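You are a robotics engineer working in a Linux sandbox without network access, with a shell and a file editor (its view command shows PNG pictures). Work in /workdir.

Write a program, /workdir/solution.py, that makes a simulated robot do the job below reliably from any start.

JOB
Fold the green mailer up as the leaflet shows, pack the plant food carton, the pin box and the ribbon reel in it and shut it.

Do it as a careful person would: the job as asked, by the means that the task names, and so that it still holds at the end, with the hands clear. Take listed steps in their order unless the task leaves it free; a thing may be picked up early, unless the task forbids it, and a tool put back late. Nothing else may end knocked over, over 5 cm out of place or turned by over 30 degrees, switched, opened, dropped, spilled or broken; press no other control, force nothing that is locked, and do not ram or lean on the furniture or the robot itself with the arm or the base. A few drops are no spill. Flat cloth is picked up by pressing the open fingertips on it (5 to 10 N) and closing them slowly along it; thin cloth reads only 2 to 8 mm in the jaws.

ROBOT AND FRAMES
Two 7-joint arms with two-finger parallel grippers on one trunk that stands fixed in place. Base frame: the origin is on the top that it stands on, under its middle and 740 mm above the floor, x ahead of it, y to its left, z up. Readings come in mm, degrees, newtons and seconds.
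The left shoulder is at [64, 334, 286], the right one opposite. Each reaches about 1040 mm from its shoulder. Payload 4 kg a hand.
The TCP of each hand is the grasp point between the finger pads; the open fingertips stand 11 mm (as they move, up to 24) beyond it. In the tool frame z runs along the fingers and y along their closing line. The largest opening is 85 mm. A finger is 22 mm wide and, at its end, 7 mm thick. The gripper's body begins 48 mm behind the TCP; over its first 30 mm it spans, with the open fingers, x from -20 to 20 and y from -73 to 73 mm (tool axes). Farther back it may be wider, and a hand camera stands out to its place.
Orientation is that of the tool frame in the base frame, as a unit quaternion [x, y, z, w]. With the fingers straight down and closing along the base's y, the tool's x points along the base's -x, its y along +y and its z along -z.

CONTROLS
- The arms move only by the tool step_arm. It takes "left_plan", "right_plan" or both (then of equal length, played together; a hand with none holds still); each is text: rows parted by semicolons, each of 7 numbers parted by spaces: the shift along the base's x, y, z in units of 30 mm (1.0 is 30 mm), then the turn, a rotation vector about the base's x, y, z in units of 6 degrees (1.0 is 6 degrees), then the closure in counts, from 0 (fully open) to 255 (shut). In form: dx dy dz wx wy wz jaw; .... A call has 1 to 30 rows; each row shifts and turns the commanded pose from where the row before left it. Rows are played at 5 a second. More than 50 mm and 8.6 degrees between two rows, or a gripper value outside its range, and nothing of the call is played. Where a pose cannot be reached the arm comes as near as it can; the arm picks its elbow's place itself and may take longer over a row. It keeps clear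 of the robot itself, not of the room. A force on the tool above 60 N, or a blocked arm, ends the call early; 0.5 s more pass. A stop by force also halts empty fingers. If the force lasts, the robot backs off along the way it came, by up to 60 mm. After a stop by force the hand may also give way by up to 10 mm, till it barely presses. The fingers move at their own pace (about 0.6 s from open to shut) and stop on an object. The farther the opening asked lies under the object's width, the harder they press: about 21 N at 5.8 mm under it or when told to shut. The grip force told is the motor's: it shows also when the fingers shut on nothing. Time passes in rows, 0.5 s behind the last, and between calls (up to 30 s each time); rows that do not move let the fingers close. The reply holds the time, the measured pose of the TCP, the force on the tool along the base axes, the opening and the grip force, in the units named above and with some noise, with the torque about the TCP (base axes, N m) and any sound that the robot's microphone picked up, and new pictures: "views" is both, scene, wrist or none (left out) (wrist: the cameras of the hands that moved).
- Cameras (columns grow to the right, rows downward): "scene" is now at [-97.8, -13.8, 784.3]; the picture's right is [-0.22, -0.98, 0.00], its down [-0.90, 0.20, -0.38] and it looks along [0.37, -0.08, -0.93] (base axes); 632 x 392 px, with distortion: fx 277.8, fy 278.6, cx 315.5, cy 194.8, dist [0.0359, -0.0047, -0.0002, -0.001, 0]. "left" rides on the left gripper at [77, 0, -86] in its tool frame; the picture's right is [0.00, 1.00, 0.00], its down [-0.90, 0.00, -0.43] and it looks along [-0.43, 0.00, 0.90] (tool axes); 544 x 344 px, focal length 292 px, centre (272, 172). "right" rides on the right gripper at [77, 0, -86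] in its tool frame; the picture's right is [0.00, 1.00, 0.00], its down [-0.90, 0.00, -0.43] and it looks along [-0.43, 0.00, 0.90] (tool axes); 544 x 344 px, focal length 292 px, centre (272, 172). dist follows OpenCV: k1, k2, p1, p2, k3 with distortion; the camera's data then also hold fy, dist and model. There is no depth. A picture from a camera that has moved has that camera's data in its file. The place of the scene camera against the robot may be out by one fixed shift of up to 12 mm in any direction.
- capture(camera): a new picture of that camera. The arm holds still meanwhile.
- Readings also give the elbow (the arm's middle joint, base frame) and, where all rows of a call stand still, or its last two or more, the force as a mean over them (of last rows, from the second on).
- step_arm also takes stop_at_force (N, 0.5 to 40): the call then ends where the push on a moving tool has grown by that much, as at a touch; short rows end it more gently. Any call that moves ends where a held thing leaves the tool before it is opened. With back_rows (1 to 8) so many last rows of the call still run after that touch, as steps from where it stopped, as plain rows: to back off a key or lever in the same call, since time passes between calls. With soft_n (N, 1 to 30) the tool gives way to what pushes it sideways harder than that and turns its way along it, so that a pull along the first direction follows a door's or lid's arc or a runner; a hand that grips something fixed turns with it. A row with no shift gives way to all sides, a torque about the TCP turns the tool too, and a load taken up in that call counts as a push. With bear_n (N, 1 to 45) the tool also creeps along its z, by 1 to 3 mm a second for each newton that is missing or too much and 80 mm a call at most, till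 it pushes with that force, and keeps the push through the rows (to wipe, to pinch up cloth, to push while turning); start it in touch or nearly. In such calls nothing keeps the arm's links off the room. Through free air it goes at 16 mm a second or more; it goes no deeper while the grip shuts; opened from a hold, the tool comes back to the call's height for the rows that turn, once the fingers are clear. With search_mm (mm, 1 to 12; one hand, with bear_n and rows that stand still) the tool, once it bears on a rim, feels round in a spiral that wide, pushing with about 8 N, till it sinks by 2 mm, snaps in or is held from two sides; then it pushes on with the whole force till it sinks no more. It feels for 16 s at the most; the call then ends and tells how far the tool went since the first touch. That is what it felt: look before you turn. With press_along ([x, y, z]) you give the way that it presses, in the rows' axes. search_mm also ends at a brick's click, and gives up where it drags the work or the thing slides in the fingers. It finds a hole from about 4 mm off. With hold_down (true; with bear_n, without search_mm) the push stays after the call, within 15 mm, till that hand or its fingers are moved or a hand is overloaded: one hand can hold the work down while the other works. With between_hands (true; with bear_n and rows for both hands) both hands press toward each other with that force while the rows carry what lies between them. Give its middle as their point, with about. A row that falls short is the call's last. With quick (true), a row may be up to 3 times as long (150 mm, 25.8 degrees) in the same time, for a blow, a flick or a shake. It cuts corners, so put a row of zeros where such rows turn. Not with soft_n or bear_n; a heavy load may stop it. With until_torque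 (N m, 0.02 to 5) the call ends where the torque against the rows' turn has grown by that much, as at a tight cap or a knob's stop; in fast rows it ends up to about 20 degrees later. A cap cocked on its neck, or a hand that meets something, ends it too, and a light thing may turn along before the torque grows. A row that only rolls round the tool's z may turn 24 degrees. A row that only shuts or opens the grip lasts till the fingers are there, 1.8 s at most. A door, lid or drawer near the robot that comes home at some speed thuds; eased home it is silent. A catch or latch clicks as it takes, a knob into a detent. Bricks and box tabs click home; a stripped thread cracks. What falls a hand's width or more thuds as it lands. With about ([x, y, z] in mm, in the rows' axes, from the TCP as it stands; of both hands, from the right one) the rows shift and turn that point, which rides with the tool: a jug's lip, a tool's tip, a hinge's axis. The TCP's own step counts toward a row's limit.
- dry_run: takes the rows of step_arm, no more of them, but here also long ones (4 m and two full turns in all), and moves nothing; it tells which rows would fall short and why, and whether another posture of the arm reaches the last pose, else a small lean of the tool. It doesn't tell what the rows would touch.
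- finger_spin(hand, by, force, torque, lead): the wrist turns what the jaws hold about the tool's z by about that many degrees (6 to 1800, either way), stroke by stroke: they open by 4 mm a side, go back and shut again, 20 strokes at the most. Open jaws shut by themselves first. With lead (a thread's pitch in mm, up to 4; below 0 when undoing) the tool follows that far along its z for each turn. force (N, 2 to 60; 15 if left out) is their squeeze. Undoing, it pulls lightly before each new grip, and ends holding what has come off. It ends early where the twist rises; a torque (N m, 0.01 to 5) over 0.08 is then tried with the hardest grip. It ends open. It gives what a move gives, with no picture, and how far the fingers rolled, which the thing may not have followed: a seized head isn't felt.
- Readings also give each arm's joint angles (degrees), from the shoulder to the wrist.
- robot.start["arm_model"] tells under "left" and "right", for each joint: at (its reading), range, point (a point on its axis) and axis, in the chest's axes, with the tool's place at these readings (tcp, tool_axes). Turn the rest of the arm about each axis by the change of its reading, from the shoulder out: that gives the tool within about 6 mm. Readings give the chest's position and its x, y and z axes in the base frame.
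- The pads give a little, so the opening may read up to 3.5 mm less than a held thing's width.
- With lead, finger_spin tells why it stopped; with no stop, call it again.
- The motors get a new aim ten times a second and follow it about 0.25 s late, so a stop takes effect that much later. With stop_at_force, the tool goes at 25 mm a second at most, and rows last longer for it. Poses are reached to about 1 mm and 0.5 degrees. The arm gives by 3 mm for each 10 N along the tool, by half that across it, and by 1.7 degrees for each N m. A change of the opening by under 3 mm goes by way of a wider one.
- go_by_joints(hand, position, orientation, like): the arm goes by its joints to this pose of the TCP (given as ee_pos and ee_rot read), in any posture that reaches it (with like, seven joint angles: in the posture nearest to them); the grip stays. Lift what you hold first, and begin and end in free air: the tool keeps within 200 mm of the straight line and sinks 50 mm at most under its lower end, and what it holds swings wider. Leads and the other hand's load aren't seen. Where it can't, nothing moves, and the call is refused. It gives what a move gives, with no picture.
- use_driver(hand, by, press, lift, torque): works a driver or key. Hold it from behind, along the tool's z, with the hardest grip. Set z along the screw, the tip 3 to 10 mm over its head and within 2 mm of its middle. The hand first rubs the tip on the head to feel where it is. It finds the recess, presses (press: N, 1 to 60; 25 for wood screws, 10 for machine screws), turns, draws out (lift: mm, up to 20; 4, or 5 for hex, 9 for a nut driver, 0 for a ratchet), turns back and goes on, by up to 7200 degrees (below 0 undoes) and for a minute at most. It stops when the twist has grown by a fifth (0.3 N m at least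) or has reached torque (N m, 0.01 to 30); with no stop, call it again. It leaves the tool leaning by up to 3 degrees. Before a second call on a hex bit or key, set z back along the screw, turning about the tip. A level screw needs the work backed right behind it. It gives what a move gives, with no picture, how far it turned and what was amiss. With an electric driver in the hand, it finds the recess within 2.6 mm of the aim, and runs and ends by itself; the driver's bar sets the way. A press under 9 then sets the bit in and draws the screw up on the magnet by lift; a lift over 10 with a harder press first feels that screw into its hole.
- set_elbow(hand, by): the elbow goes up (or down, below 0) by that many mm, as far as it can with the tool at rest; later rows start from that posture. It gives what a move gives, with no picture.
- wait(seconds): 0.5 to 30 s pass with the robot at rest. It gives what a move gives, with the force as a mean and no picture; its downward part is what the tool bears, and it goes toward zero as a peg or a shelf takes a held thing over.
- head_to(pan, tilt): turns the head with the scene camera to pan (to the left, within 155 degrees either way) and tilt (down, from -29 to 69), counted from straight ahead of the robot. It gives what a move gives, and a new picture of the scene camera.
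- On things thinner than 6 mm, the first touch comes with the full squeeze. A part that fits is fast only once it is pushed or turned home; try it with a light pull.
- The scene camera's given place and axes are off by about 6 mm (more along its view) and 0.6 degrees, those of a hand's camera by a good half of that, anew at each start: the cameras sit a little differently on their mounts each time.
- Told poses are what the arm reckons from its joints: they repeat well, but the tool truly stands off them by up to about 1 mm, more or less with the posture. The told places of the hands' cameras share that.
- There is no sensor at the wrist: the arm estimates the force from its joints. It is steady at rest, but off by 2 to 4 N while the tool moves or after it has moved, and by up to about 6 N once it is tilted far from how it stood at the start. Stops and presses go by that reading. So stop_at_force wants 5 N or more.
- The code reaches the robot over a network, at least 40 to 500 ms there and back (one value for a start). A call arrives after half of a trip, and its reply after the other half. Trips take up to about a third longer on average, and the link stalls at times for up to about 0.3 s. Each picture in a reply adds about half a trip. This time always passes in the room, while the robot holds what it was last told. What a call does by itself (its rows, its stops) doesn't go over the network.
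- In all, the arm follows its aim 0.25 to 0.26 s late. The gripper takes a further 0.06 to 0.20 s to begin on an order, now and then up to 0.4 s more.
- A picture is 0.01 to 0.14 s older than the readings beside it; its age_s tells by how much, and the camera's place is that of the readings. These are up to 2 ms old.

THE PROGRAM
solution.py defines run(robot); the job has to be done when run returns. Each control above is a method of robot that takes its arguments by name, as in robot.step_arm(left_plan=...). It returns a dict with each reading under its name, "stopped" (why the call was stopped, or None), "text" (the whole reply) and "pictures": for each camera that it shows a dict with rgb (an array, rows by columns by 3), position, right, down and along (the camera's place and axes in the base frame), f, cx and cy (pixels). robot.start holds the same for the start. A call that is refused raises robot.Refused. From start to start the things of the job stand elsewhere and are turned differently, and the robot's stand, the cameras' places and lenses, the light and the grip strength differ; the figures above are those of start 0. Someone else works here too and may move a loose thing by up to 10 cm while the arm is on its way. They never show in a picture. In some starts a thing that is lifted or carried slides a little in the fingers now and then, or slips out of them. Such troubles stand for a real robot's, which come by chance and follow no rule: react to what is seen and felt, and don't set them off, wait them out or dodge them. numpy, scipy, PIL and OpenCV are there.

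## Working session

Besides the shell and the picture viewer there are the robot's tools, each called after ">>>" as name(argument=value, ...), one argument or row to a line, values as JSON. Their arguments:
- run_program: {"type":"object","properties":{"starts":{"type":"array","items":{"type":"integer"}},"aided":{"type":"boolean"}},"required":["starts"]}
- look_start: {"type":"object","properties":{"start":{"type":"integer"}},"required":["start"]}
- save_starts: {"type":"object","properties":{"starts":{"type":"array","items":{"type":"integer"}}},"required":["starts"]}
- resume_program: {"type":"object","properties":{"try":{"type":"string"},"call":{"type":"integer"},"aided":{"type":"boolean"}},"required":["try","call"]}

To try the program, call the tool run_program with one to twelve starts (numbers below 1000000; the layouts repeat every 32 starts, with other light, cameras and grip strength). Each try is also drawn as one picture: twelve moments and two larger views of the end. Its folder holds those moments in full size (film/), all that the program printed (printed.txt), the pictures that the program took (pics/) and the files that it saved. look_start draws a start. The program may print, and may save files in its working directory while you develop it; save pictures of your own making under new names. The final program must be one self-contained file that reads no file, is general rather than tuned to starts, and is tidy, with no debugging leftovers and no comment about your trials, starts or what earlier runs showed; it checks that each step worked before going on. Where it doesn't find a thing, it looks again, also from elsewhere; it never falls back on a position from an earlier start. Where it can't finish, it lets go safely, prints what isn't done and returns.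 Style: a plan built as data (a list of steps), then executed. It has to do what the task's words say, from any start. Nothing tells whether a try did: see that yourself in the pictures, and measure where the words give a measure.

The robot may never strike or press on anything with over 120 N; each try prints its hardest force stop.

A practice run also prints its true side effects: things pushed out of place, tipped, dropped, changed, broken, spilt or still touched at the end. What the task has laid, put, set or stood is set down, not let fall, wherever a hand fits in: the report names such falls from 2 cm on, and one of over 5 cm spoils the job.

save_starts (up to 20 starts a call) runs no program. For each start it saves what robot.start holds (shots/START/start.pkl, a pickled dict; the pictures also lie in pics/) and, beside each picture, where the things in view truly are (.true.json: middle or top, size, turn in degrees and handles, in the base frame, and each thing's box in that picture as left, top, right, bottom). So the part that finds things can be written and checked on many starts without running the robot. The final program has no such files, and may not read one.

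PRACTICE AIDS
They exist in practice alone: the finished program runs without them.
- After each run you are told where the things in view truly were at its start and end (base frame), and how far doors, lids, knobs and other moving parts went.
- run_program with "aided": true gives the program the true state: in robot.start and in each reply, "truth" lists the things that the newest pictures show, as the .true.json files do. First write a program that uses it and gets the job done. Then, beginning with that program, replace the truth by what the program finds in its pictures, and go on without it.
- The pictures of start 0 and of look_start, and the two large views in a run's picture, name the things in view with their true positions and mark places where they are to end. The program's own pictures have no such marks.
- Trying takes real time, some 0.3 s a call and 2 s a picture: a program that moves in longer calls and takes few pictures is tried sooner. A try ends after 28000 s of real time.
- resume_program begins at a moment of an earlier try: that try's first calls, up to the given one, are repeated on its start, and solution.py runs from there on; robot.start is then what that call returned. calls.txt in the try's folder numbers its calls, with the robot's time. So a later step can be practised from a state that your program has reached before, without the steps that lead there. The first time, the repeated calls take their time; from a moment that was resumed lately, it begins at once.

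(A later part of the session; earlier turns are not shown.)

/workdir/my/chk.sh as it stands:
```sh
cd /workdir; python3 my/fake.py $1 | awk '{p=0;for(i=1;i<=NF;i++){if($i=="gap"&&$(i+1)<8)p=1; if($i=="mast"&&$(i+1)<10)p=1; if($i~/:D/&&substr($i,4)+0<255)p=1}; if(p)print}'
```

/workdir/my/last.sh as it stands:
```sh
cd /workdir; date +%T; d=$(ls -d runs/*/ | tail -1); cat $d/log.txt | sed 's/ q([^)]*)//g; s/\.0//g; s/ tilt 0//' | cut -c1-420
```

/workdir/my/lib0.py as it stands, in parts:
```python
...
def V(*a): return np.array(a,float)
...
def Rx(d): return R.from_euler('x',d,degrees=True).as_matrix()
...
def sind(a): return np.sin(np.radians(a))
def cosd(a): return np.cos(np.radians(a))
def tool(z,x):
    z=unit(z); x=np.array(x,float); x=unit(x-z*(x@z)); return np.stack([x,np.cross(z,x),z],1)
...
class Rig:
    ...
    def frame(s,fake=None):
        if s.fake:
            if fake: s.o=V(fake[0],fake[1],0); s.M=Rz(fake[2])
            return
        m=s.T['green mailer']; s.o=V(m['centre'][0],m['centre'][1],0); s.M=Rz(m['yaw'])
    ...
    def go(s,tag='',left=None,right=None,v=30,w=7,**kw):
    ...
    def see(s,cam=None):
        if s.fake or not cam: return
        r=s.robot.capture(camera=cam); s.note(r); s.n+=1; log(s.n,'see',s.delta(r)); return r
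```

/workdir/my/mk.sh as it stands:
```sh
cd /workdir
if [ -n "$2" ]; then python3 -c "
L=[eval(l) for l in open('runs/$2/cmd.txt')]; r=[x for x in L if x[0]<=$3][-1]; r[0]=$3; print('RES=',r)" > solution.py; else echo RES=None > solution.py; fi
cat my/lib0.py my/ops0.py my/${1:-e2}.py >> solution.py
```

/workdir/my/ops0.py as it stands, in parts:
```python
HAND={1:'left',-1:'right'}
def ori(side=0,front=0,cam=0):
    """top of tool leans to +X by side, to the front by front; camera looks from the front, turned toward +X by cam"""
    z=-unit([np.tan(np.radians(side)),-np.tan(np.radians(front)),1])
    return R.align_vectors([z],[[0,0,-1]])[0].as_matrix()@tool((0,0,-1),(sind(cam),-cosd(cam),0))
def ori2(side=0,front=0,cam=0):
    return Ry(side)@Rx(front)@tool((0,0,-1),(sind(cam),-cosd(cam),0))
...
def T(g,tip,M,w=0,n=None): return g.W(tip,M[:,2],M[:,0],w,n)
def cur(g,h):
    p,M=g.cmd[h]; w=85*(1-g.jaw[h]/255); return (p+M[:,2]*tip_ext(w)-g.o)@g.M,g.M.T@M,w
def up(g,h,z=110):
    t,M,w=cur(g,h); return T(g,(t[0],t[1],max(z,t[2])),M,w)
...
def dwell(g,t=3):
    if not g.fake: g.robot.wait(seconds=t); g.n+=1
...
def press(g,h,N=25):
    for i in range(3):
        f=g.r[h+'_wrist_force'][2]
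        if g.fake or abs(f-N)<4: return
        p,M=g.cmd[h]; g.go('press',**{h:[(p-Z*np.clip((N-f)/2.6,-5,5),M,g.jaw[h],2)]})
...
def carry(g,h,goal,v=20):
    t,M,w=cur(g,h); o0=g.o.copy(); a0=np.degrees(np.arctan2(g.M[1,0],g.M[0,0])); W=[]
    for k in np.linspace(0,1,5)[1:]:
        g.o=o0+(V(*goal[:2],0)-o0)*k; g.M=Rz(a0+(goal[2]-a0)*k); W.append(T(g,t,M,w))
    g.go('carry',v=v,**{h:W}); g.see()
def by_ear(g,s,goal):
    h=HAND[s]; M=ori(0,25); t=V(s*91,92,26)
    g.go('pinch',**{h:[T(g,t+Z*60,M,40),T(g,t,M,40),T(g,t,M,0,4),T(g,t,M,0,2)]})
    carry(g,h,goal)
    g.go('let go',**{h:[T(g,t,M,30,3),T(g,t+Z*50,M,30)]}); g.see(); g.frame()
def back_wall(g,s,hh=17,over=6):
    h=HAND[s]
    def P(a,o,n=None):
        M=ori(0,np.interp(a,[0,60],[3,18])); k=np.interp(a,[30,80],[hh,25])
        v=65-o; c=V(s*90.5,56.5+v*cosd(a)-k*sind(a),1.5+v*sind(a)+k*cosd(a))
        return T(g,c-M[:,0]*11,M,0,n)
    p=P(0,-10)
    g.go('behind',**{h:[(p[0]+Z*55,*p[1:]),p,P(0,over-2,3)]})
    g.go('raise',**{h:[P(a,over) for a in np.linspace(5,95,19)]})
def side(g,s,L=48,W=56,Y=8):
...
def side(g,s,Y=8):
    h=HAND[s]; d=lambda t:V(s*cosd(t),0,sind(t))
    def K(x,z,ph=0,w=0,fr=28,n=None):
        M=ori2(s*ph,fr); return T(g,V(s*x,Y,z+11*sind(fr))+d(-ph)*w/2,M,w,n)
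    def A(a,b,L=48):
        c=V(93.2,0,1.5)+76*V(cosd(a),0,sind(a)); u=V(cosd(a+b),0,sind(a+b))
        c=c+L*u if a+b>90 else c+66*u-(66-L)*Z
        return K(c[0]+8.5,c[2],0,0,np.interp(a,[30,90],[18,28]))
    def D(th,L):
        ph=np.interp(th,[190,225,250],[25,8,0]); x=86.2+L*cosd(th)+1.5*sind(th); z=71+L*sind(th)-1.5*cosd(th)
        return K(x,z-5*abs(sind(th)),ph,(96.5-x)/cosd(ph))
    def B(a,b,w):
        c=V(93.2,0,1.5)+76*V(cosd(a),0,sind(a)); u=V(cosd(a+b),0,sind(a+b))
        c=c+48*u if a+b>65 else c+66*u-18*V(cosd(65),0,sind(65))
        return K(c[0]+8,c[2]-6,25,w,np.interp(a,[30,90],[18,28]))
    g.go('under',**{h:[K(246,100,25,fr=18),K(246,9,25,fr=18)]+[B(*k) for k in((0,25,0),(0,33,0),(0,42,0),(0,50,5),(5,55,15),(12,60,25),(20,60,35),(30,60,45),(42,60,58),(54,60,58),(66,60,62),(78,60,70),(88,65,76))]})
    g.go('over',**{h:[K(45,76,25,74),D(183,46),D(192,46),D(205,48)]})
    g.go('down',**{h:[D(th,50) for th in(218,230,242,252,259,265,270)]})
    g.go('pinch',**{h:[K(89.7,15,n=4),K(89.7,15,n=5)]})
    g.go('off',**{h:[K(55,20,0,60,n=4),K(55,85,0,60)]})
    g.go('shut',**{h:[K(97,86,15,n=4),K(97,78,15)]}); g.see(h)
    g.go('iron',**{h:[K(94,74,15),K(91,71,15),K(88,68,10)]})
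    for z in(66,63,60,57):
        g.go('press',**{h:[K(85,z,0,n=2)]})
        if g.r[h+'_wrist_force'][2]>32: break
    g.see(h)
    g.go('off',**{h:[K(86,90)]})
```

View /workdir/my/a.png

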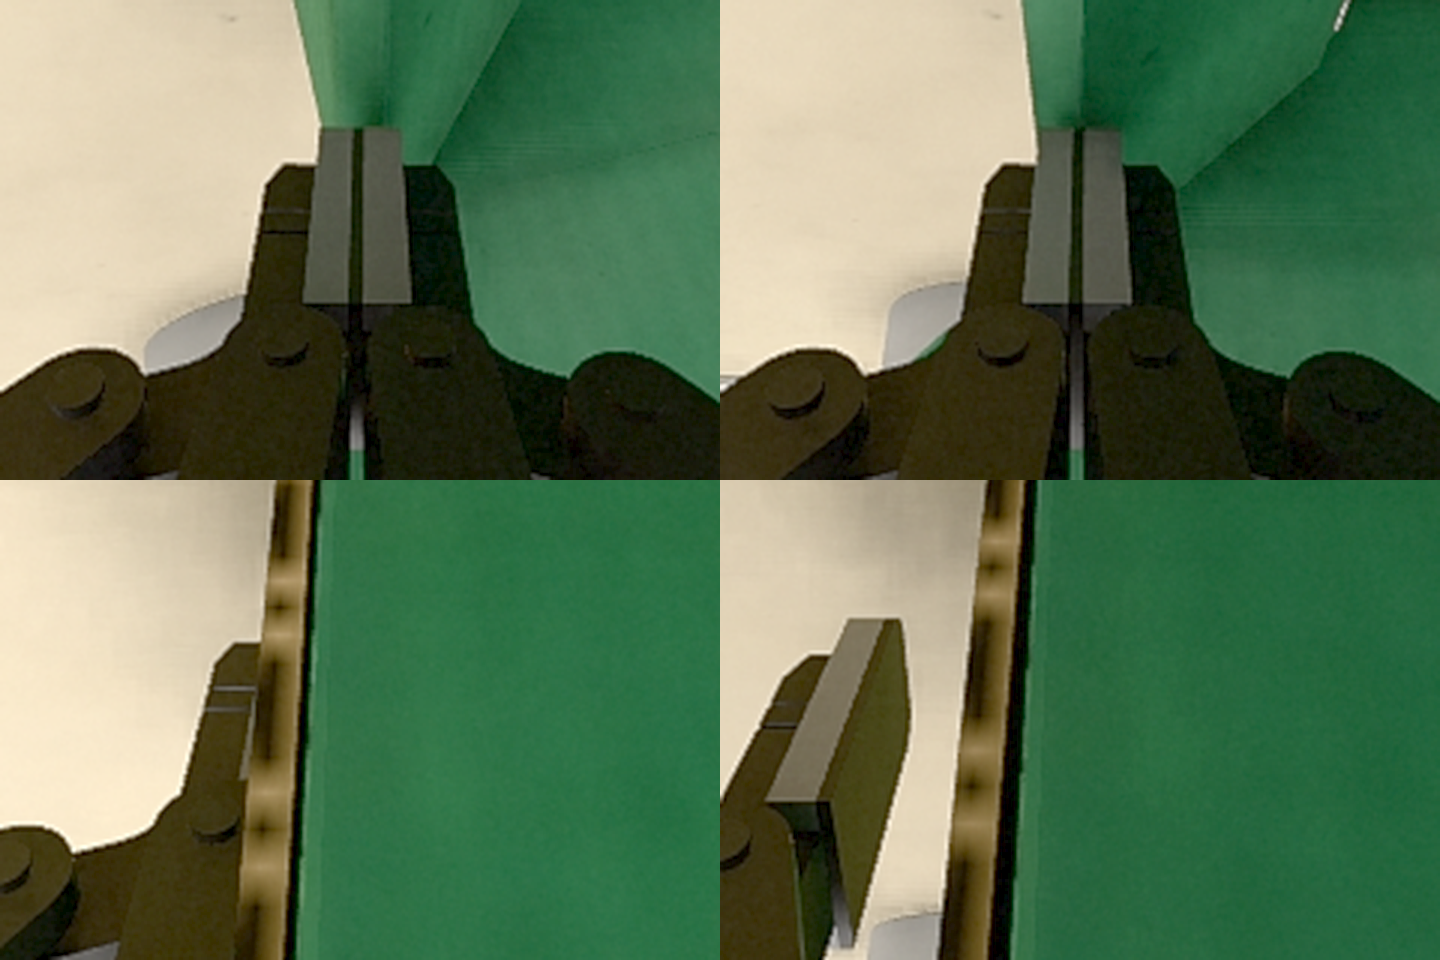

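```bash
cd /workdir
python3 - <<'E'
s=open('my/ops0.py').read()
i=s.rindex("    g.go('pinch'")
t='''    g.go('pinch',**{h:[K(89.7,15,n=4)]})
    for z in(15,8,4,1,-2,-5):
        g.go('deeper',**{h:[K(84.5,z,0,10.5,n=2)]})
        if g.r[h+'_wrist_force'][2]>30: break
    g.go('pinch',**{h:[K(89.7,z,n=4)]})
    g.go('off',**{h:[K(89.7,12,n=2),K(55,20,0,60,n=4),K(55,85,0,60)]})
def take_ear(g,s):
    h=HAND[s]; o=HAND[-s]; M=ori(0,17); t=V(s*90,26,4.5)
    g.go('take',**{h:[T(g,t+V(0,-25,85),M,30),T(g,t+Z*5,M,30),T(g,t+Z*4,M,10,2),T(g,t,M,10,2),T(g,t,M,0,3)]})
    u,N,w=cur(g,o); g.go('off',**{o:[T(g,u+V(0,-8,30),N),T(g,u+V(-s*160,-30,70),N)]})
    press(g,h,30)
'''
s=s[:i]+t
s=s.replace("np.linspace(5,95,19)","np.linspace(5,89,18)")
open('my/ops0.py','w').write(s)
E
cat > my/e3.py <<'E'
def run(robot):
    d=-1; A=HAND[d]; B=HAND[-d]
    g=Rig(robot); g.see('scene'); g.frame((305,-141,90))
    back_wall(g,-d); g.see(A)
    g.go('up',**{A:[up(g,A,20),T(g,(d*30,0,50),ori(0,15),40),T(g,(d*50,0,90),ori(0,15),30)]}); g.frame()
    take_ear(g,d)
    side(g,-d); g.see(B)
E
sh my/mk.sh e3 027_start27 57
```

```text
(no output)
```

>>> resume_program(
  try="runs/027_start27",
  call=57,
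  aided=true,
)

```text
start 27: the program ran to its end; ended at 195 s after 23 calls; force stops 0; side effects: sample box is still touched; sample box left back ear is still touched; sample box left side is still touched; picture: runs/035_start27/film.png
truly, at the start (base frame, mm): green mailer middle [252.0, -53.0, 2.0], turned 93.0 degrees; plant food carton middle [298.0, -399.0, 8.0], turned 116.0 degrees; green mailer inside top [248.0, -53.0, 3.0], turned 93.0 degrees; pin box middle [242.0, 330.0, 8.0], turned 108.0 degrees; ribbon reel middle [133.0, 195.0, 8.0], turned 179.0 degrees; green mailer right front ear middle [337.0, 66.0, 2.0], turned to -0.0 degrees (shut 90.0, open 0.0); green mailer right inner wall middle [243.0, 150.0, 2.0], turned to 0.0 degrees (shut 90.0, open 0.0); green mailer right wall top middle [245.0, 113.0, 2.0], turned to 0.0 degrees (shut 90.0, open 0.0); green mailer right outer wall middle [247.0, 75.0, 2.0], turned to -0.0 degrees (shut 90.0, open 0.0); green mailer front wall middle [343.0, -49.0, 2.0], turned to 0.0 degrees (shut 90.0, open 0.0); green mailer left front ear middle [347.0, -164.0, 2.0], turned to -0.0 degrees (shut 90.0, open 0.0); green mailer left inner wall middle [261.0, -256.0, 2.0], turned to 0.0 degrees (shut 90.0, open 0.0); green mailer right back ear middle [158.0, 58.0, 2.0], turned to 0.0 degrees (shut 90.0, open 0.0); green mailer left wall top middle [260.0, -218.0, 2.0], turned to 0.0 degrees (shut 90.0, open 0.0); green mailer left outer wall middle [258.0, -181.0, 2.0], turned to -0.0 degrees (shut 90.0, open 0.0); green mailer back wall middle [161.0, -57.0, 2.0], turned to -0.0 degrees (shut 90.0, open 0.0)
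truly, at the end (base frame, mm): green mailer middle [306.0, -140.0, 2.0], turned 89.0 degrees; plant food carton middle [295.0, -550.0, 8.0], turned 114.0 degrees; green mailer inside top [302.0, -140.0, 3.0], turned 89.0 degrees; pin box middle [238.0, 437.0, 8.0], turned 102.0 degrees; ribbon reel middle [124.0, 196.0, 8.0], turned -175.0 degrees; green mailer left back ear middle [274.0, -230.0, 35.0], turned to 89.7 degrees (shut 90.0, open 0.0); green mailer right inner wall middle [307.0, -36.0, 74.0], turned to 70.5 degrees (shut 90.0, open 0.0); green mailer left outer wall middle [305.0, -268.0, 2.0], turned to 0.1 degrees (shut 90.0, open 0.0); green mailer left front ear middle [339.0, -230.0, 36.0], turned to 91.4 degrees (shut 90.0, open 0.0); green mailer right lid wing middle [249.0, -32.0, 125.0], turned to -1.5 degrees (shut 90.0, open 0.0); green mailer right wall top middle [308.0, -4.0, 59.0], turned to 38.8 degrees (shut 90.0, open 0.0); green mailer right front ear middle [341.0, -49.0, 36.0], turned to 87.5 degrees (shut 90.0, open 0.0); green mailer left wall top middle [304.0, -306.0, 2.0], turned to -0.1 degrees (shut 90.0, open 0.0); green mailer right outer wall middle [308.0, -25.0, 29.0], turned to 51.4 degrees (shut 90.0, open 0.0); green mailer back wall middle [250.0, -139.0, 36.0], turned to 89.8 degrees (shut 90.0, open 0.0); green mailer lid middle [248.0, -139.0, 125.0], turned to -1.3 degrees (shut 90.0, open 0.0)
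truly, parts that move: green mailer right front ear turns from 90 (shut) to 0 (open) degrees: -0 at the start, -24.6 to 160.4 on the way, 87.5 at the end; green mailer right inner wall turns from 90 (shut) to 0 (open) degrees: 0 at the start, 0 to 124.8 on the way, 70.5 at the end; green mailer right wall top turns from 90 (shut) to 0 (open) degrees: 0 at the start, 0 to 69.5 on the way, 38.8 at the end; green mailer right outer wall turns from 90 (shut) to 0 (open) degrees: -0 at the start, -0.1 to 90.4 on the way, 51.4 at the end; green mailer front wall turns from 90 (shut) to 0 (open) degrees: 0 at the start, 0 to 145.5 on the way, 85.8 at the end; green mailer left front ear turns from 90 (shut) to 0 (open) degrees: -0 at the start, -24.6 to 161 on the way, 91.4 at the end; green mailer left inner wall turns from 90 (shut) to 0 (open) degrees: 0 at the start, 0 to 62.6 on the way, 27.3 at the end; green mailer right back ear turns from 90 (shut) to 0 (open) degrees: 0 at the start, 0 to 157.9 on the way, 88.8 at the end
```

```bash
cd /workdir && sh my/last.sh
```

```text
16:57:39
58 see  @=304,-141,2,90,0 FW=86 RBE=90 LBE=90 RFE=91 RIW=26
59 behind t=154 | l (90,131,19) e(0,3,0) F(0,7,2) w0 | (r F(-2,2,32)) >   
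60 raise t=158 | l (89,43,69) e(-1,0,5) F(-2,3,11) w0 | (r F(-2,1,31)) >  @=307,-140,2,89,0 RLW=-2 RBE=93 BW=88 L=-2  
61 see  LFE=92
62 up t=160 | (l F(-2,2,11)) | r (-51,0,90) e(-1,0,0) F(-1,1,0) w30 >   
63 take t=169 | (l F(-2,2,10)) | r (-90,25,5) e(0,-1,1) F(0,-2,5) w3 >   
64 off t=171 | l (249,18,134) e(0,0,0) F(-1,1,2) w0 >  LIW=27  
65 press t=172 | r (-90,25,5) e(0,-1,6) F(-1,-1,20) w3 >  BW=90  
66 press t=173 | r (-90,25,5) e(0,-1,9) F(-1,-1,29) w3 >   
67 under t=178 | l (94,8,83) e(-1,0,1) F(-1,1,2) w77 | (r F(-1,0,29)) >  RWT=11 RIW=55 ROW=90 RBE=90  
68 over t=179 | l (69,8,47) e(-1,0,1) F(1,1,2) w57 | (r F(-1,-1,29)) >  RIW=102 RWT=15  
69 down t=181 | l (88,8,25) e(-3,0,4) F(-3,2,8) w13 | (r F(-1,0,29)) >  RIW=125 RWT=50  
70 pinch t=183 | l (90,8,24) e(0,0,4) F(2,2,11) w9 | (r F(-1,0,29)) >  RIW=121 RWT=59  
71 deeper t=185 | l (89,8,20) e(-1,0,0) F(-5,2,2) w12 | (r F(-1,0,29)) >  RWT=55  
73 deeper* t=187 | l (89,8,16) e(0,0,3) F(-1,0,7) w11 | r (-90,24,5) e(0,-2,9) F(0,-2,26) w3 >  RWT=57  
74 deeper t=188 | l (89,8,15) e(-1,0,6) F(0,1,14) w11 | (r F(-1,-2,26)) >  RIW=119 RWT=58  
75 deeper t=189 | l (89,7,14) e(-1,0,8) F(1,2,19) w11 | (r F(-1,-2,26)) >  RIW=109 RWT=69  
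76 deeper t=190 | l (89,7,13) e(-1,-1,10) F(3,3,23) w11 | (r F(-1,-2,26)) >   
77 deeper t=191 | l (89,6,13) e(-1,-1,13) F(5,5,30) w12 | (r F(0,-2,26)) >   
78 pinch t=193 | l (89,6,12) e(0,-2,13) F(4,2,28) w10 | (r F(-1,-2,26)) >  RFE=90  
79 off t=195 | l (84,9,91) e(-1,1,1) F(-1,1,-1) w60 | (r F(1,-2,26)) >  RIW=70 RWT=39 RFE=88 ROW=51  
80 see 
```

```bash
cd /workdir
python3 - <<'E'
s=open('my/ops0.py').read()
s=s.replace("""    g.go('over',**{h:[K(45,76,25,74),D(183,46),D(192,46),D(205,48)]})
""","""    g.go('over',**{h:[K(42,80,25,74),K(41,78,25,60)]})
    g.go('atop',**{h:[K(41,80,20,66),K(41,82,0,60),K(41,82,0,47,n=2)]})
    g.go('break',**{h:[K(40,76,0,47),K(38,71,0,47)]})
    g.go('break',**{h:[K(36,67,0,47),K(34,63,0,47),K(34,63,0,47,n=6)]})
    g.go('off',**{h:[K(36,78,0,47),K(36,78,0,76,n=2),K(38,74,25,76)]})
    g.go('over',**{h:[D(183,48),D(192,48),D(205,48)]})
""")
s=s.replace("np.linspace(5,89,18)","np.linspace(5,87,18)")
open('my/ops0.py','w').write(s)
E
sh my/mk.sh e3 027_start27 57
```

```text
(no output)
```

>>> resume_program(
  try="runs/027_start27",
  call=57,
  aided=true,
)

```text
start 27: the program ran to its end; ended at 242 s after 23 calls; force stops 0; side effects: sample box is still touched; sample box left back ear is still touched; sample box left side is still touched; picture: runs/036_start27/film.png
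truly, at the start (base frame, mm): green mailer middle [252.0, -53.0, 2.0], turned 93.0 degrees; plant food carton middle [298.0, -399.0, 8.0], turned 116.0 degrees; green mailer inside top [248.0, -53.0, 3.0], turned 93.0 degrees; pin box middle [242.0, 330.0, 8.0], turned 108.0 degrees; ribbon reel middle [133.0, 195.0, 8.0], turned 179.0 degrees; green mailer right front ear middle [337.0, 66.0, 2.0], turned to -0.0 degrees (shut 90.0, open 0.0); green mailer right inner wall middle [243.0, 150.0, 2.0], turned to 0.0 degrees (shut 90.0, open 0.0); green mailer right wall top middle [245.0, 113.0, 2.0], turned to 0.0 degrees (shut 90.0, open 0.0); green mailer right outer wall middle [247.0, 75.0, 2.0], turned to -0.0 degrees (shut 90.0, open 0.0); green mailer front wall middle [343.0, -49.0, 2.0], turned to 0.0 degrees (shut 90.0, open 0.0); green mailer left front ear middle [347.0, -164.0, 2.0], turned to -0.0 degrees (shut 90.0, open 0.0); green mailer left inner wall middle [261.0, -256.0, 2.0], turned to 0.0 degrees (shut 90.0, open 0.0); green mailer right back ear middle [158.0, 58.0, 2.0], turned to 0.0 degrees (shut 90.0, open 0.0); green mailer left wall top middle [260.0, -218.0, 2.0], turned to 0.0 degrees (shut 90.0, open 0.0); green mailer left outer wall middle [258.0, -181.0, 2.0], turned to -0.0 degrees (shut 90.0, open 0.0); green mailer back wall middle [161.0, -57.0, 2.0], turned to -0.0 degrees (shut 90.0, open 0.0)
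truly, at the end (base frame, mm): green mailer middle [308.0, -141.0, 2.0], turned 88.0 degrees; plant food carton middle [295.0, -550.0, 8.0], turned 114.0 degrees; green mailer inside top [304.0, -141.0, 3.0], turned 88.0 degrees; pin box middle [238.0, 437.0, 8.0], turned 102.0 degrees; ribbon reel middle [124.0, 196.0, 8.0], turned -175.0 degrees; green mailer left back ear middle [273.0, -230.0, 35.0], turned to 90.1 degrees (shut 90.0, open 0.0); green mailer right inner wall middle [312.0, -26.0, 83.0], turned to 41.0 degrees (shut 90.0, open 0.0); green mailer left outer wall middle [304.0, -269.0, 2.0], turned to 0.1 degrees (shut 90.0, open 0.0); green mailer left front ear middle [339.0, -232.0, 36.0], turned to 91.4 degrees (shut 90.0, open 0.0); green mailer right lid wing middle [250.0, -32.0, 125.0], turned to -1.3 degrees (shut 90.0, open 0.0); green mailer right wall top middle [313.0, -1.0, 56.0], turned to 47.5 degrees (shut 90.0, open 0.0); green mailer right back ear middle [279.0, -49.0, 35.0], turned to 87.1 degrees (shut 90.0, open 0.0); green mailer right front ear middle [345.0, -52.0, 36.0], turned to 87.4 degrees (shut 90.0, open 0.0); green mailer left wall top middle [302.0, -307.0, 2.0], turned to -0.1 degrees (shut 90.0, open 0.0); green mailer right outer wall middle [312.0, -24.0, 27.0], turned to 47.1 degrees (shut 90.0, open 0.0); green mailer back wall middle [251.0, -139.0, 36.0], turned to 88.2 degrees (shut 90.0, open 0.0)
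truly, parts that move: green mailer right front ear turns from 90 (shut) to 0 (open) degrees: -0 at the start, -0 to 87.4 on the way, 87.4 at the end; green mailer right inner wall turns from 90 (shut) to 0 (open) degrees: 0 at the start, 0 to 76.3 on the way, 41 at the end; green mailer right wall top turns from 90 (shut) to 0 (open) degrees: 0 at the start, 0 to 89.1 on the way, 47.5 at the end; green mailer right outer wall turns from 90 (shut) to 0 (open) degrees: -0 at the start, -0 to 90.4 on the way, 47.1 at the end; green mailer front wall turns from 90 (shut) to 0 (open) degrees: 0 at the start, 0 to 88 on the way, 88 at the end; green mailer left front ear turns from 90 (shut) to 0 (open) degrees: -0 at the start, -0 to 91.5 on the way, 91.4 at the end; green mailer left inner wall turns from 90 (shut) to 0 (open) degrees: 0 at the start, 0 to 27.3 on the way, 27.3 at the end; green mailer right back ear turns from 90 (shut) to 0 (open) degrees: 0 at the start, 0 to 131.4 on the way, 87.1 at the end
```

```bash
cd /workdir && sh my/last.sh | tail -19
```

```text
62 up t=160 | (l F(-3,2,10)) | r (-51,0,90) e(-1,0,0) F(-1,1,0) w30 >   
63 take t=164 | (l F(-2,2,10)) | r (-90,25,5) e(0,-1,1) F(1,0,8) w3 >  LIW=27  
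64 off t=167 | l (248,19,135) e(0,0,0) F(-1,-1,2) w0 | (r F(0,0,8)) >   
65 press t=168 | r (-90,25,5) e(0,-1,6) F(0,-2,22) w3 >   
66 press t=169 | r (-90,25,5) e(0,-1,9) F(0,-1,30) w3 >   
67 under t=173 | l (95,8,83) e(-1,0,1) F(-1,-1,3) w76 | (r F(1,-2,30)) >  RWT=11 RIW=56 ROW=88 RBE=90  
68 over t=175 | l (68,9,71) e(0,1,0) F(0,1,2) w60 | (r F(1,-2,30)) >  RIW=74 RWT=15 ROW=90  
69 atop t=177 | l (63,8,88) e(-1,0,0) F(-1,0,2) w48 | (r F(1,-2,30)) >  RWT=12 ROW=89  
70 break t=178 | l (61,8,82) e(-1,0,6) F(1,3,12) w48 | (r F(1,-2,30)) >  RIW=76 RWT=14 ROW=90  
71 break t=180 | l (56,8,73) e(-2,0,5) F(0,1,9) w48 | (r F(1,-1,30)) >  RWT=89 RIW=49  
72 off t=182 | l (75,9,67) e(2,2,3) F(3,6,9) w80 | (r F(-1,-2,30)) >  RIW=41 RWT=76 RBE=131 ROW=54  
73 over t=183 | l (71,9,52) e(1,2,5) F(2,4,10) w63 | (r F(0,-2,30)) >  RIW=45 RWT=69 RBE=121 ROW=62  
74 down t=185 | l (78,8,41) e(-12,3,14) F(-15,8,25) w62 | (r F(0,-2,30)) >  RIW=68 RBE=89 RWT=48  
75 pinch t=206 | l (85,6,37) e(-5,2,11) F(-3,6,22) w67 | (r F(1,-2,30)) >  RIW=64 ROW=56 RBE=86 RWT=53  
76 deeper t=217 | l (88,5,36) e(-2,0,11) F(2,5,23) w60 | (r F(0,-1,30)) >  RIW=40 ROW=48 RWT=77 FW=88  
77 deeper t=218 | l (87,6,34) e(-3,1,16) F(3,7,35) w61 | (r F(1,-1,30)) >  RIW=33 RWT=84  
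78 pinch t=238 | l (88,5,34) e(-2,0,16) F(5,5,33) w61 | (r F(0,-2,30)) >  RBE=87 ROW=46  
79 off t=241 | l (84,8,91) e(-1,0,1) F(-1,1,-1) w61 | (r F(0,-1,30)) >  RIW=41 RWT=48  
80 see  RFE=87
```

```bash
cd /workdir
python3 - <<'E'
s=open('my/ops0.py').read()
s=s.replace("""    g.go('break',**{h:[K(36,67,0,47),K(34,63,0,47),K(34,63,0,47,n=6)]})
    g.go('off',**{h:[K(36,78,0,47),K(36,78,0,76,n=2),K(38,74,25,76)]})
""","""    g.go('break',**{h:[K(37,67,0,47),K(37,64,0,47),K(37,64,0,47,n=10)]})
    g.go('off',**{h:[K(40,85,0,47),K(70,120,0,47),K(125,120,25,58)]})
    g.go('again',**{h:[K(113,97,25,58),K(95,85,25,58),K(73,78,25,58),K(42,76,25,59)]})
""")
open('my/ops0.py','w').write(s)
E
sh my/mk.sh e3 027_start27 57
```

```text
(no output)
```

>>> resume_program(
  try="runs/027_start27",
  call=57,
  aided=true,
)

```text
start 27: the program ran to its end; ended at 200 s after 28 calls; force stops 0; side effects: sample box is still touched; sample box left back ear is still touched; sample box left side is still touched; picture: runs/037_start27/film.png
truly, at the start (base frame, mm): green mailer middle [252.0, -53.0, 2.0], turned 93.0 degrees; plant food carton middle [298.0, -399.0, 8.0], turned 116.0 degrees; green mailer inside top [248.0, -53.0, 3.0], turned 93.0 degrees; pin box middle [242.0, 330.0, 8.0], turned 108.0 degrees; ribbon reel middle [133.0, 195.0, 8.0], turned 179.0 degrees; green mailer right front ear middle [337.0, 66.0, 2.0], turned to -0.0 degrees (shut 90.0, open 0.0); green mailer right inner wall middle [243.0, 150.0, 2.0], turned to 0.0 degrees (shut 90.0, open 0.0); green mailer right wall top middle [245.0, 113.0, 2.0], turned to 0.0 degrees (shut 90.0, open 0.0); green mailer right outer wall middle [247.0, 75.0, 2.0], turned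 to -0.0 degrees (shut 90.0, open 0.0); green mailer front wall middle [343.0, -49.0, 2.0], turned to 0.0 degrees (shut 90.0, open 0.0); green mailer left front ear middle [347.0, -164.0, 2.0], turned to -0.0 degrees (shut 90.0, open 0.0); green mailer left inner wall middle [261.0, -256.0, 2.0], turned to 0.0 degrees (shut 90.0, open 0.0); green mailer right back ear middle [158.0, 58.0, 2.0], turned to 0.0 degrees (shut 90.0, open 0.0); green mailer left wall top middle [260.0, -218.0, 2.0], turned to 0.0 degrees (shut 90.0, open 0.0); green mailer left outer wall middle [258.0, -181.0, 2.0], turned to -0.0 degrees (shut 90.0, open 0.0); green mailer back wall middle [161.0, -57.0, 2.0], turned to -0.0 degrees (shut 90.0, open 0.0)
truly, at the end (base frame, mm): green mailer middle [306.0, -140.0, 2.0], turned 89.0 degrees; plant food carton middle [295.0, -550.0, 8.0], turned 114.0 degrees; green mailer inside top [302.0, -140.0, 3.0], turned 89.0 degrees; pin box middle [238.0, 437.0, 8.0], turned 102.0 degrees; ribbon reel middle [124.0, 196.0, 8.0], turned -175.0 degrees; green mailer left back ear middle [272.0, -230.0, 35.0], turned to 90.0 degrees (shut 90.0, open 0.0); green mailer right wall top middle [307.0, -50.0, 71.0], turned to 89.1 degrees (shut 90.0, open 0.0); green mailer left outer wall middle [304.0, -268.0, 2.0], turned to 0.3 degrees (shut 90.0, open 0.0); green mailer left front ear middle [338.0, -230.0, 36.0], turned to 91.4 degrees (shut 90.0, open 0.0); green mailer right lid wing middle [245.0, -32.0, 125.0], turned to -1.4 degrees (shut 90.0, open 0.0); green mailer right inner wall middle [307.0, -54.0, 37.0], turned to 90.3 degrees (shut 90.0, open 0.0); green mailer right outer wall middle [307.0, -47.0, 36.0], turned to 89.6 degrees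 (shut 90.0, open 0.0); green mailer right front ear middle [341.0, -51.0, 37.0], turned to 89.5 degrees (shut 90.0, open 0.0); green mailer left wall top middle [303.0, -306.0, 2.0], turned to -0.1 degrees (shut 90.0, open 0.0); green mailer back wall middle [248.0, -140.0, 36.0], turned to 88.1 degrees (shut 90.0, open 0.0); green mailer lid middle [244.0, -139.0, 125.0], turned to -1.4 degrees (shut 90.0, open 0.0)
truly, parts that move: green mailer right front ear turns from 90 (shut) to 0 (open) degrees: -0 at the start, -0 to 89.5 on the way, 89.5 at the end; green mailer right inner wall turns from 90 (shut) to 0 (open) degrees: 0 at the start, 0 to 106.3 on the way, 90.3 at the end; green mailer right wall top turns from 90 (shut) to 0 (open) degrees: 0 at the start, 0 to 90.2 on the way, 89.1 at the end; green mailer right outer wall turns from 90 (shut) to 0 (open) degrees: -0 at the start, -0 to 90.4 on the way, 89.6 at the end; green mailer front wall turns from 90 (shut) to 0 (open) degrees: 0 at the start, 0 to 85.8 on the way, 85.7 at the end; green mailer left front ear turns from 90 (shut) to 0 (open) degrees: -0 at the start, -0 to 91.5 on the way, 91.4 at the end; green mailer left inner wall turns from 90 (shut) to 0 (open) degrees: 0 at the start, 0 to 27.3 on the way, 27.3 at the end; green mailer right back ear turns from 90 (shut) to 0 (open) degrees: 0 at the start, 0 to 92.6 on the way, 89.5 at the end
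```

```bash
cd /workdir && sh my/last.sh | tail -16
```

```text
70 break t=178 | l (61,8,82) e(-1,0,6) F(0,3,12) w48 | (r F(1,-1,30)) >  RIW=76 RWT=15 ROW=90  
71 break t=180 | l (59,8,74) e(-2,0,5) F(0,1,9) w48 | (r F(1,-2,30)) >  RWT=81 RIW=49  
72 off t=182 | l (151,9,113) e(0,1,0) F(0,0,0) w58 | (r F(0,-1,29)) >  RIW=41 RWT=42 ROW=50  
73 again t=184 | l (69,8,69) e(0,0,0) F(1,1,2) w59 | (r F(1,-1,30)) >  RWT=45 RIW=43 ROW=90  
74 over t=185 | l (69,8,47) e(-1,0,0) F(-2,0,2) w58 | (r F(1,-1,30)) >  RIW=56 RWT=61 ROW=89  
75 down t=187 | l (86,8,26) e(-4,0,5) F(-5,1,8) w17 | (r F(1,-1,30)) >  RIW=96 RWT=75  
76 pinch t=189 | l (89,8,25) e(0,0,5) F(2,1,13) w9 | (r F(1,-2,30)) >  RIW=106 ROW=90 RWT=74  
77 deeper t=191 | l (89,8,20) e(-1,0,0) F(-3,1,2) w10 | (r F(1,-2,31)) >   
78 deeper t=192 | l (89,8,14) e(-1,0,1) F(-1,2,5) w10 | (r F(1,-2,31)) >  RIW=104 RWT=76  
79 deeper t=193 | l (89,7,13) e(-1,-1,4) F(0,2,10) w10 | (r F(1,-2,30)) >  RIW=98 RWT=81  {'heard': 'click, click'}
80 deeper t=194 | l (89,7,13) e(-1,-1,7) F(1,2,15) w11 | (r F(1,-1,29)) >   
81 deeper t=195 | l (89,7,12) e(-1,-1,9) F(2,4,19) w11 | (r F(1,-1,30)) >  RIW=97 RWT=83  
82 deeper t=196 | l (89,6,12) e(-1,-1,12) F(5,5,25) w11 | (r F(1,-2,31)) >  RIW=93 RWT=86  
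83 pinch t=198 | l (90,6,11) e(0,-1,11) F(8,2,26) w10 | (r F(1,-2,30)) >  RIW=90 RWT=90  
84 off t=200 | l (84,8,91) e(-1,0,1) F(-1,0,0) w61 | (r F(1,-2,31)) >   
85 see  RFE=90
```

```bash
cd /workdir
python3 - <<'E'
s=open('my/ops0.py').read()
i=s.rindex("    g.go('pinch',**{h:[K(89.7,15,n=4)]})"); j=s.rindex("def take_ear")
s=s[:i]+'''    g.go('home',**{h:[K(84.5,15,0,10.5,n=2),K(84.5,4,0,10.5,n=3),K(84.5,-3,0,10.5,n=3),K(89.7,-3,n=4)]})
    g.go('off',**{h:[K(89.7,8,n=2),K(74.7,12,0,30,n=3),K(74.7,40,0,30)]})
'''+s[j:]+'''
def take_wall(g,s,Y=-5,down=True):
    h=HAND[s]; M=ori(0,25); t=V(s*89.7,Y,45)
    g.go('take wall',**{h:([T(g,t+V(0,-20,45),M,30)] if down else [])+[T(g,t,M,30),T(g,t,M,0,4),T(g,t-Z*4,M,0,2)]})
def let_wall(g,s):
    h=HAND[s]; t,M,w=cur(g,h)
    g.go('let wall',**{h:[T(g,t+Z*4,M,0),T(g,t+Z*4,M,30,3),T(g,t+V(0,-25,55),M,30),T(g,t+V(s*80,-25,85),M,0)]})
def wing(g,s,bw=86):
    h=HAND[s]; M=ori(0,35); z=128; H=V(s*82,56.5+z*cosd(bw),z)
    def P(a,r,n=None,back=0):
        d=V(s*cosd(a),-sind(a),0); nn=V(s*sind(a),cosd(a),0)
        return T(g,H+d*r+V(s*7*np.clip((150-a)/40,0,1),back-9*np.clip((a-60)/60,0,1),0),M,0,n)
    g.go('wing feel',**{h:[P(0,75),P(0,63),P(0,54,3)]})
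    g.go('wing lift',**{h:[P(a,54) for a in(5,10,16,23,30,40,50,60)]})
    g.go('wing fold',**{h:[P(70,50),P(85,46),P(100,44),P(115,44),P(130,44,back=2),P(145,44,back=4)]})
    g.go('wing fold',**{h:[P(160,44,back=6),P(175,44,back=8),P(175,44,15,back=8)]})
    g.go('wing back',**{h:[P(a,44) for a in(150,125,100,80)]+[P(60,80)]})
'''
open('my/ops0.py','w').write(s)
E
cat > my/e3.py <<'E'
def run(robot):
    d=-1; A=HAND[d]; B=HAND[-d]
    g=Rig(robot); g.see(A); g.see('scene'); g.frame((305,-141,90))
    t,M,w=cur(g,B)
    g.go('off',**{B:[T(g,t+Z*13,M,0,2),T(g,t+Z*17,M,30,3),T(g,t+Z*45,M,30)]}); take_wall(g,-d,down=False)
    t,M,w=cur(g,A); g.go('let ear',**{A:[T(g,t+Z*10,M,0,2),T(g,t+Z*12,M,24,3),T(g,t+V(0,-30,110),M,24),T(g,t+V(d*120,-30,110),M,0)]})
    carry(g,B,(240,30,90)); g.see(A); g.see('scene'); g.frame()
    side(g,d); take_wall(g,d,down=False); g.see(A); g.frame()
    let_wall(g,-d); g.see('scene'); wing(g,-d); g.see('scene')
    take_wall(g,-d,-25); let_wall(g,d); wing(g,d); g.see('scene')
E
sh my/mk.sh e3 037_start27 83; sh my/chk.sh 27
```

```text
(no output)
```

>>> resume_program(
  try="runs/037_start27",
  call=83,
  aided=true,
)

```text
start 27: the program ran to its end; ended at 270 s after 38 calls; force stops 0; side effects: sample box right side is still touched; sample box right inner is still touched; picture: runs/038_start27/film.png
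truly, at the start (base frame, mm): green mailer middle [252.0, -53.0, 2.0], turned 93.0 degrees; plant food carton middle [298.0, -399.0, 8.0], turned 116.0 degrees; green mailer inside top [248.0, -53.0, 3.0], turned 93.0 degrees; pin box middle [242.0, 330.0, 8.0], turned 108.0 degrees; ribbon reel middle [133.0, 195.0, 8.0], turned 179.0 degrees; green mailer right front ear middle [337.0, 66.0, 2.0], turned to -0.0 degrees (shut 90.0, open 0.0); green mailer right inner wall middle [243.0, 150.0, 2.0], turned to 0.0 degrees (shut 90.0, open 0.0); green mailer right wall top middle [245.0, 113.0, 2.0], turned to 0.0 degrees (shut 90.0, open 0.0); green mailer right outer wall middle [247.0, 75.0, 2.0], turned to -0.0 degrees (shut 90.0, open 0.0); green mailer front wall middle [343.0, -49.0, 2.0], turned to 0.0 degrees (shut 90.0, open 0.0); green mailer left front ear middle [347.0, -164.0, 2.0], turned to -0.0 degrees (shut 90.0, open 0.0); green mailer left inner wall middle [261.0, -256.0, 2.0], turned to 0.0 degrees (shut 90.0, open 0.0); green mailer right back ear middle [158.0, 58.0, 2.0], turned to 0.0 degrees (shut 90.0, open 0.0); green mailer left wall top middle [260.0, -218.0, 2.0], turned to 0.0 degrees (shut 90.0, open 0.0); green mailer left outer wall middle [258.0, -181.0, 2.0], turned to -0.0 degrees (shut 90.0, open 0.0); green mailer back wall middle [161.0, -57.0, 2.0], turned to -0.0 degrees (shut 90.0, open 0.0)
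truly, at the end (base frame, mm): green mailer middle [239.0, 29.0, 2.0], turned 90.0 degrees; plant food carton middle [295.0, -550.0, 8.0], turned 114.0 degrees; green mailer inside top [235.0, 29.0, 3.0], turned 90.0 degrees; pin box middle [238.0, 437.0, 8.0], turned 102.0 degrees; ribbon reel middle [124.0, 196.0, 8.0], turned -175.0 degrees; green mailer right wall top middle [240.0, 119.0, 71.0], turned to 88.3 degrees (shut 90.0, open 0.0); green mailer right inner wall middle [240.0, 116.0, 37.0], turned to 92.1 degrees (shut 90.0, open 0.0); green mailer right outer wall middle [240.0, 123.0, 36.0], turned to 90.0 degrees (shut 90.0, open 0.0); green mailer right back ear middle [205.0, 120.0, 37.0], turned to 89.6 degrees (shut 90.0, open 0.0); green mailer left lid wing middle [192.0, -50.0, 128.0], turned to 95.2 degrees (shut 90.0, open 0.0); green mailer left wall top middle [239.0, -61.0, 71.0], turned to 76.5 degrees (shut 90.0, open 0.0); green mailer front wall middle [298.0, 29.0, 36.0], turned to 85.6 degrees (shut 90.0, open 0.0); green mailer left outer wall middle [239.0, -64.0, 36.0], turned to 89.7 degrees (shut 90.0, open 0.0); green mailer left front ear middle [273.0, -61.0, 36.0], turned to 89.5 degrees (shut 90.0, open 0.0); green mailer left inner wall middle [239.0, -57.0, 38.0], turned to 102.7 degrees (shut 90.0, open 0.0); green mailer right lid wing middle [174.0, 137.0, 125.0], turned to 12.1 degrees (shut 90.0, open 0.0)
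truly, parts that move: green mailer right front ear turns from 90 (shut) to 0 (open) degrees: -0 at the start, -0 to -0 on the way, -0 at the end; green mailer right inner wall turns from 90 (shut) to 0 (open) degrees: 0 at the start, 0 to 106.3 on the way, 92.1 at the end; green mailer right wall top turns from 90 (shut) to 0 (open) degrees: 0 at the start, 0 to 90.2 on the way, 88.3 at the end; green mailer right outer wall turns from 90 (shut) to 0 (open) degrees: -0 at the start, -0 to 90.4 on the way, 90 at the end; green mailer front wall turns from 90 (shut) to 0 (open) degrees: 0 at the start, 0 to 85.8 on the way, 85.6 at the end; green mailer left front ear turns from 90 (shut) to 0 (open) degrees: -0 at the start, -0 to 91.9 on the way, 89.5 at the end; green mailer left inner wall turns from 90 (shut) to 0 (open) degrees: 0 at the start, 0 to 109.5 on the way, 102.7 at the end; green mailer right back ear turns from 90 (shut) to 0 (open) degrees: 0 at the start, 0 to 92.6 on the way, 89.6 at the end
```

```bash
cd /workdir && sh my/last.sh
```

```text
17:09:41
84 see  @=306,-140,2,89,0 RIW=90 ROW=90 LBE=90 RWT=90 RBE=90 LFE=91 BW=88 FW=86
85 see  LIW=27
86 off t=200 | l (90,7,45) e(0,0,0) F(-3,-2,0) w30 | (r F(0,-2,32)) >   
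87 take wall t=202 | l (90,-5,44) e(0,0,3) F(3,1,8) w10 | (r F(0,-2,31)) >   
88 let ear t=206 | r (-210,-5,105) e(-1,0,-1) F(-1,0,3) w0 >  @=306,-143,2,89,0 BW=84  
89 carry t=209 | l (87,-7,44) e(-3,-2,3) F(-5,-1,6) w10 >  @=242,26,2,90,0  
90 see 
91 see 
92 under t=214 | (l F(-2,1,6)) | r (-96,8,82) e(0,0,-1) F(-1,-2,2) w76 >  @=240,28,2,90,0 LWT=11 LIW=58 LOW=88  
93 over t=216 | r (-69,8,70) e(-1,0,0) F(-1,-2,3) w61 >  LIW=76 LWT=13  
94 atop t=218 | (l F(-2,0,11)) | r (-66,8,87) e(-1,0,-1) F(0,-1,1) w48 >  LWT=11  
95 break t=218 | (l F(-2,0,12)) | r (-63,8,82) e(-1,0,5) F(-2,-1,16) w49 >  LWT=14 LOW=90  
97 break* t=222 | l (91,-4,44) e(-2,0,3) F(-4,0,6) w10 | r (-61,9,69) e(0,1,0) F(1,-1,4) w49 >  LIW=52 LWT=78 LOW=87 LFE=89  
98 off t=224 | (l F(-2,1,10)) | r (-152,8,112) e(-1,0,-1) F(0,-2,1) w58 >  LIW=42 LWT=44 LOW=48  
99 again t=226 | (l F(-2,1,11)) | r (-69,9,67) e(0,0,-1) F(-2,-1,2) w59 >  LWT=47 LIW=45 LOW=88  
100 over t=227 | (l F(-1,0,12)) | r (-70,9,45) e(-1,1,-1) F(-2,-1,2) w57 >  LIW=57 LWT=64 LOW=84  
101 down t=229 | (l F(-3,0,8)) | r (-87,9,23) e(3,1,2) F(6,-1,10) w14 >  LIW=105 LOW=90 LWT=70  
102 home t=232 | (l F(-4,0,8)) | r (-89,7,13) e(1,-1,11) F(-2,0,32) w9 >  LIW=110  
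103 off t=234 | (l F(-4,0,10)) | r (-90,9,44) e(-1,1,-1) F(0,-1,1) w30 >  LWT=76 LIW=103  
104 take wall t=237 | (l F(-5,1,9)) | r (-89,-4,43) e(1,1,2) F(0,0,10) w10 >   
105 see 
106 let wall t=240 | l (173,-29,126) e(1,1,0) F(-1,0,1) w0 | (r F(-1,0,9)) >  RWT=88  
107 see 
108 wing feel t=242 | l (146,66,129) e(2,0,1) F(3,2,3) w0 | (r F(-2,-1,10)) >   
109 wing lift t=244 | l (116,19,128) e(0,0,0) F(-2,-1,0) w0 | (r F(-2,0,10)) >  RLW=12  
110 wing fold t=246 | l (47,35,128) e(0,0,0) F(-1,0,1) w0 | (r F(-2,0,10)) >   
111 wing fold t=250 | l (39,60,128) e(1,0,0) F(-1,1,0) w0 | (r F(-2,0,10)) >   
112 wing back t=252 | l (130,-4,128) e(1,0,0) F(-1,1,2) w0 | (r F(-2,0,10)) >   
113 see 
114 take wall t=256 | l (90,-25,44) e(0,0,3) F(-1,4,9) w10 | (r F(-1,0,10)) >  RIW=92  
115 let wall t=259 | (l F(-1,4,9)) | r (-171,-30,125) e(-1,1,-1) F(0,-1,1) w0 >   
116 wing feel t=261 | (l F(-1,2,10)) | r (-145,67,127) e(-2,1,-1) F(-7,-1,4) w0 >  LLW=3  
117 wing lift t=263 | (l F(-1,2,10)) | r (-117,19,127) e(-1,1,-1) F(-3,-1,2) w0 >  @=238,30,2,89,0 LLW=60  
118 wing fold t=265 | (l F(-1,3,9)) | r (-47,36,127) e(-1,1,-1) F(-2,-3,1) w0 >  LLW=138 L=-5  
119 wing fold t=269 | (l F(-1,3,9)) | r (-39,61,127) e(-1,0,-1) F(-1,-2,1) w0 >  LLW=168  
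120 wing back t=270 | (l F(-1,2,10)) | r (-130,-3,127) e(-1,1,-1) F(0,-1,0) w0 >  LLW=95  
121 see 
```

```bash
cd /workdir
python3 - <<'E'
s=open('my/ops0.py').read()
s=s.replace("K(37,67,0,47),K(37,64,0,47),K(37,64,0,47,n=10)","K(36,67,0,47),K(34,63,0,47),K(34,63,0,47,n=10)")
s=s.replace("z=128; H=V(s*82,56.5+z*cosd(bw),z)","z=122; H=V(s*82,56.5+z*cosd(bw),z)").replace("bw=86","bw=84").replace("back-9*np.clip((a-60)/60,0,1)","back+np.interp(a,[40,120],[7,-9])")
s+='''
def lean_on(g,s):
    h=HAND[s]; M=ori2(s*28,10); e=V(s*cosd(28),0,-sind(28)); w=80
    P=lambda z,n=None:T(g,V(s*91,0,z)+e*w/2,M,w,n)
    g.go('lean on',**{h:[P(110),P(80),P(66,4)]}); press(g,h,22)
def across(s,lean): return Rx(lean)@tool((0,0,-1),(-s,0,0))
def tuck(g,s,X=25):
    h=HAND[s]; u=lambda a:V(0,-sind(a),cosd(a))
    def P(l,t,w=0,v=37,n=None): return T(g,V(s*X,63.7,70)+109.6*u(l)+v*u(l+t),across(s,l+t),w,n)
    g.go('above',**{h:[T(g,(s*X,-20,265),across(s,10),50),P(-7,7,50,85),P(-7,7,50),P(-7,7,n=4)]})
    g.go('bend',**{h:[P(-7-18*k,7+75*k) for k in np.linspace(0,1,8)]+[P(-25,82,n=8)]})
    g.go('unbend',**{h:[P(-15,62),P(-5,42),P(-5,42,30,n=3),P(-5,42,30,90)]})
def shut(g,s,X=10):
    h=HAND[s]
    def P(y,z,lean,w,n=None): return T(g,V(s*X,y,z)+w/2*V(0,cosd(lean),sind(lean)),across(s,lean),w,n)
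    g.go('behind',**{h:[P(30,255,10,0),P(100,245,10,0),P(100,172,10,0)]})
    g.go('wipe',**{h:[P(70,174,8,0),P(35,168,4,20)]})
    g.go('wipe',**{h:[P(5,155,0,45),P(-20,140,0,55),P(-45,138,0,55),P(-66,136,0,55)]})
    g.go('tuck in',**{h:[P(-63,126,6,56),P(-57,116,12,56),P(-51,107,18,54),P(-44,99,23,52)]})
    g.go('enter',**{h:[P(-46,90,27,52),P(-48,80,31,52)]})
    g.go('push',**{h:[P(-49,78,20,52),P(-50,77,10,52),P(-50,76,0,52)]})
    g.go('push',**{h:[P(-50,71,0,52,3)]}); g.see(h)
    g.go('off',**{h:[P(-50,100,0,52),P(-40,100,0,0,3)]})
    g.go('press',**{h:[P(-40,76,0,0),P(-40,66,0,0,3),P(-40,66,0,0,15)]})
    g.go('off',**{h:[P(-40,140,0,0)]})
'''
open('my/ops0.py','w').write(s)
E
cat > my/e3.py <<'E'
def run(robot):
    d=-1; A=HAND[d]; B=HAND[-d]
    g=Rig(robot); g.see(B); g.see('scene'); g.frame((240,30,90)); M=ori(0,25)
    g.go('seat',**{A:[T(g,(d*130,-30,125),M),T(g,(d*88,-25,95),M),T(g,(d*88,-25,78),M),T(g,(d*87,-25,68),M,0,4)]})
    g.go('off',**{A:[T(g,(d*88,-25,90),M)]})
    take_wall(g,d,-25); let_wall(g,-d); wing(g,-d); g.see('scene')
    let_wall(g,d); lean_on(g,d); tuck(g,-d); g.see('scene'); shut(g,-d); g.see('scene'); dwell(g,10); g.see('scene')
E
sh my/mk.sh e3 038_start27 121
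```

```text
(no output)
```

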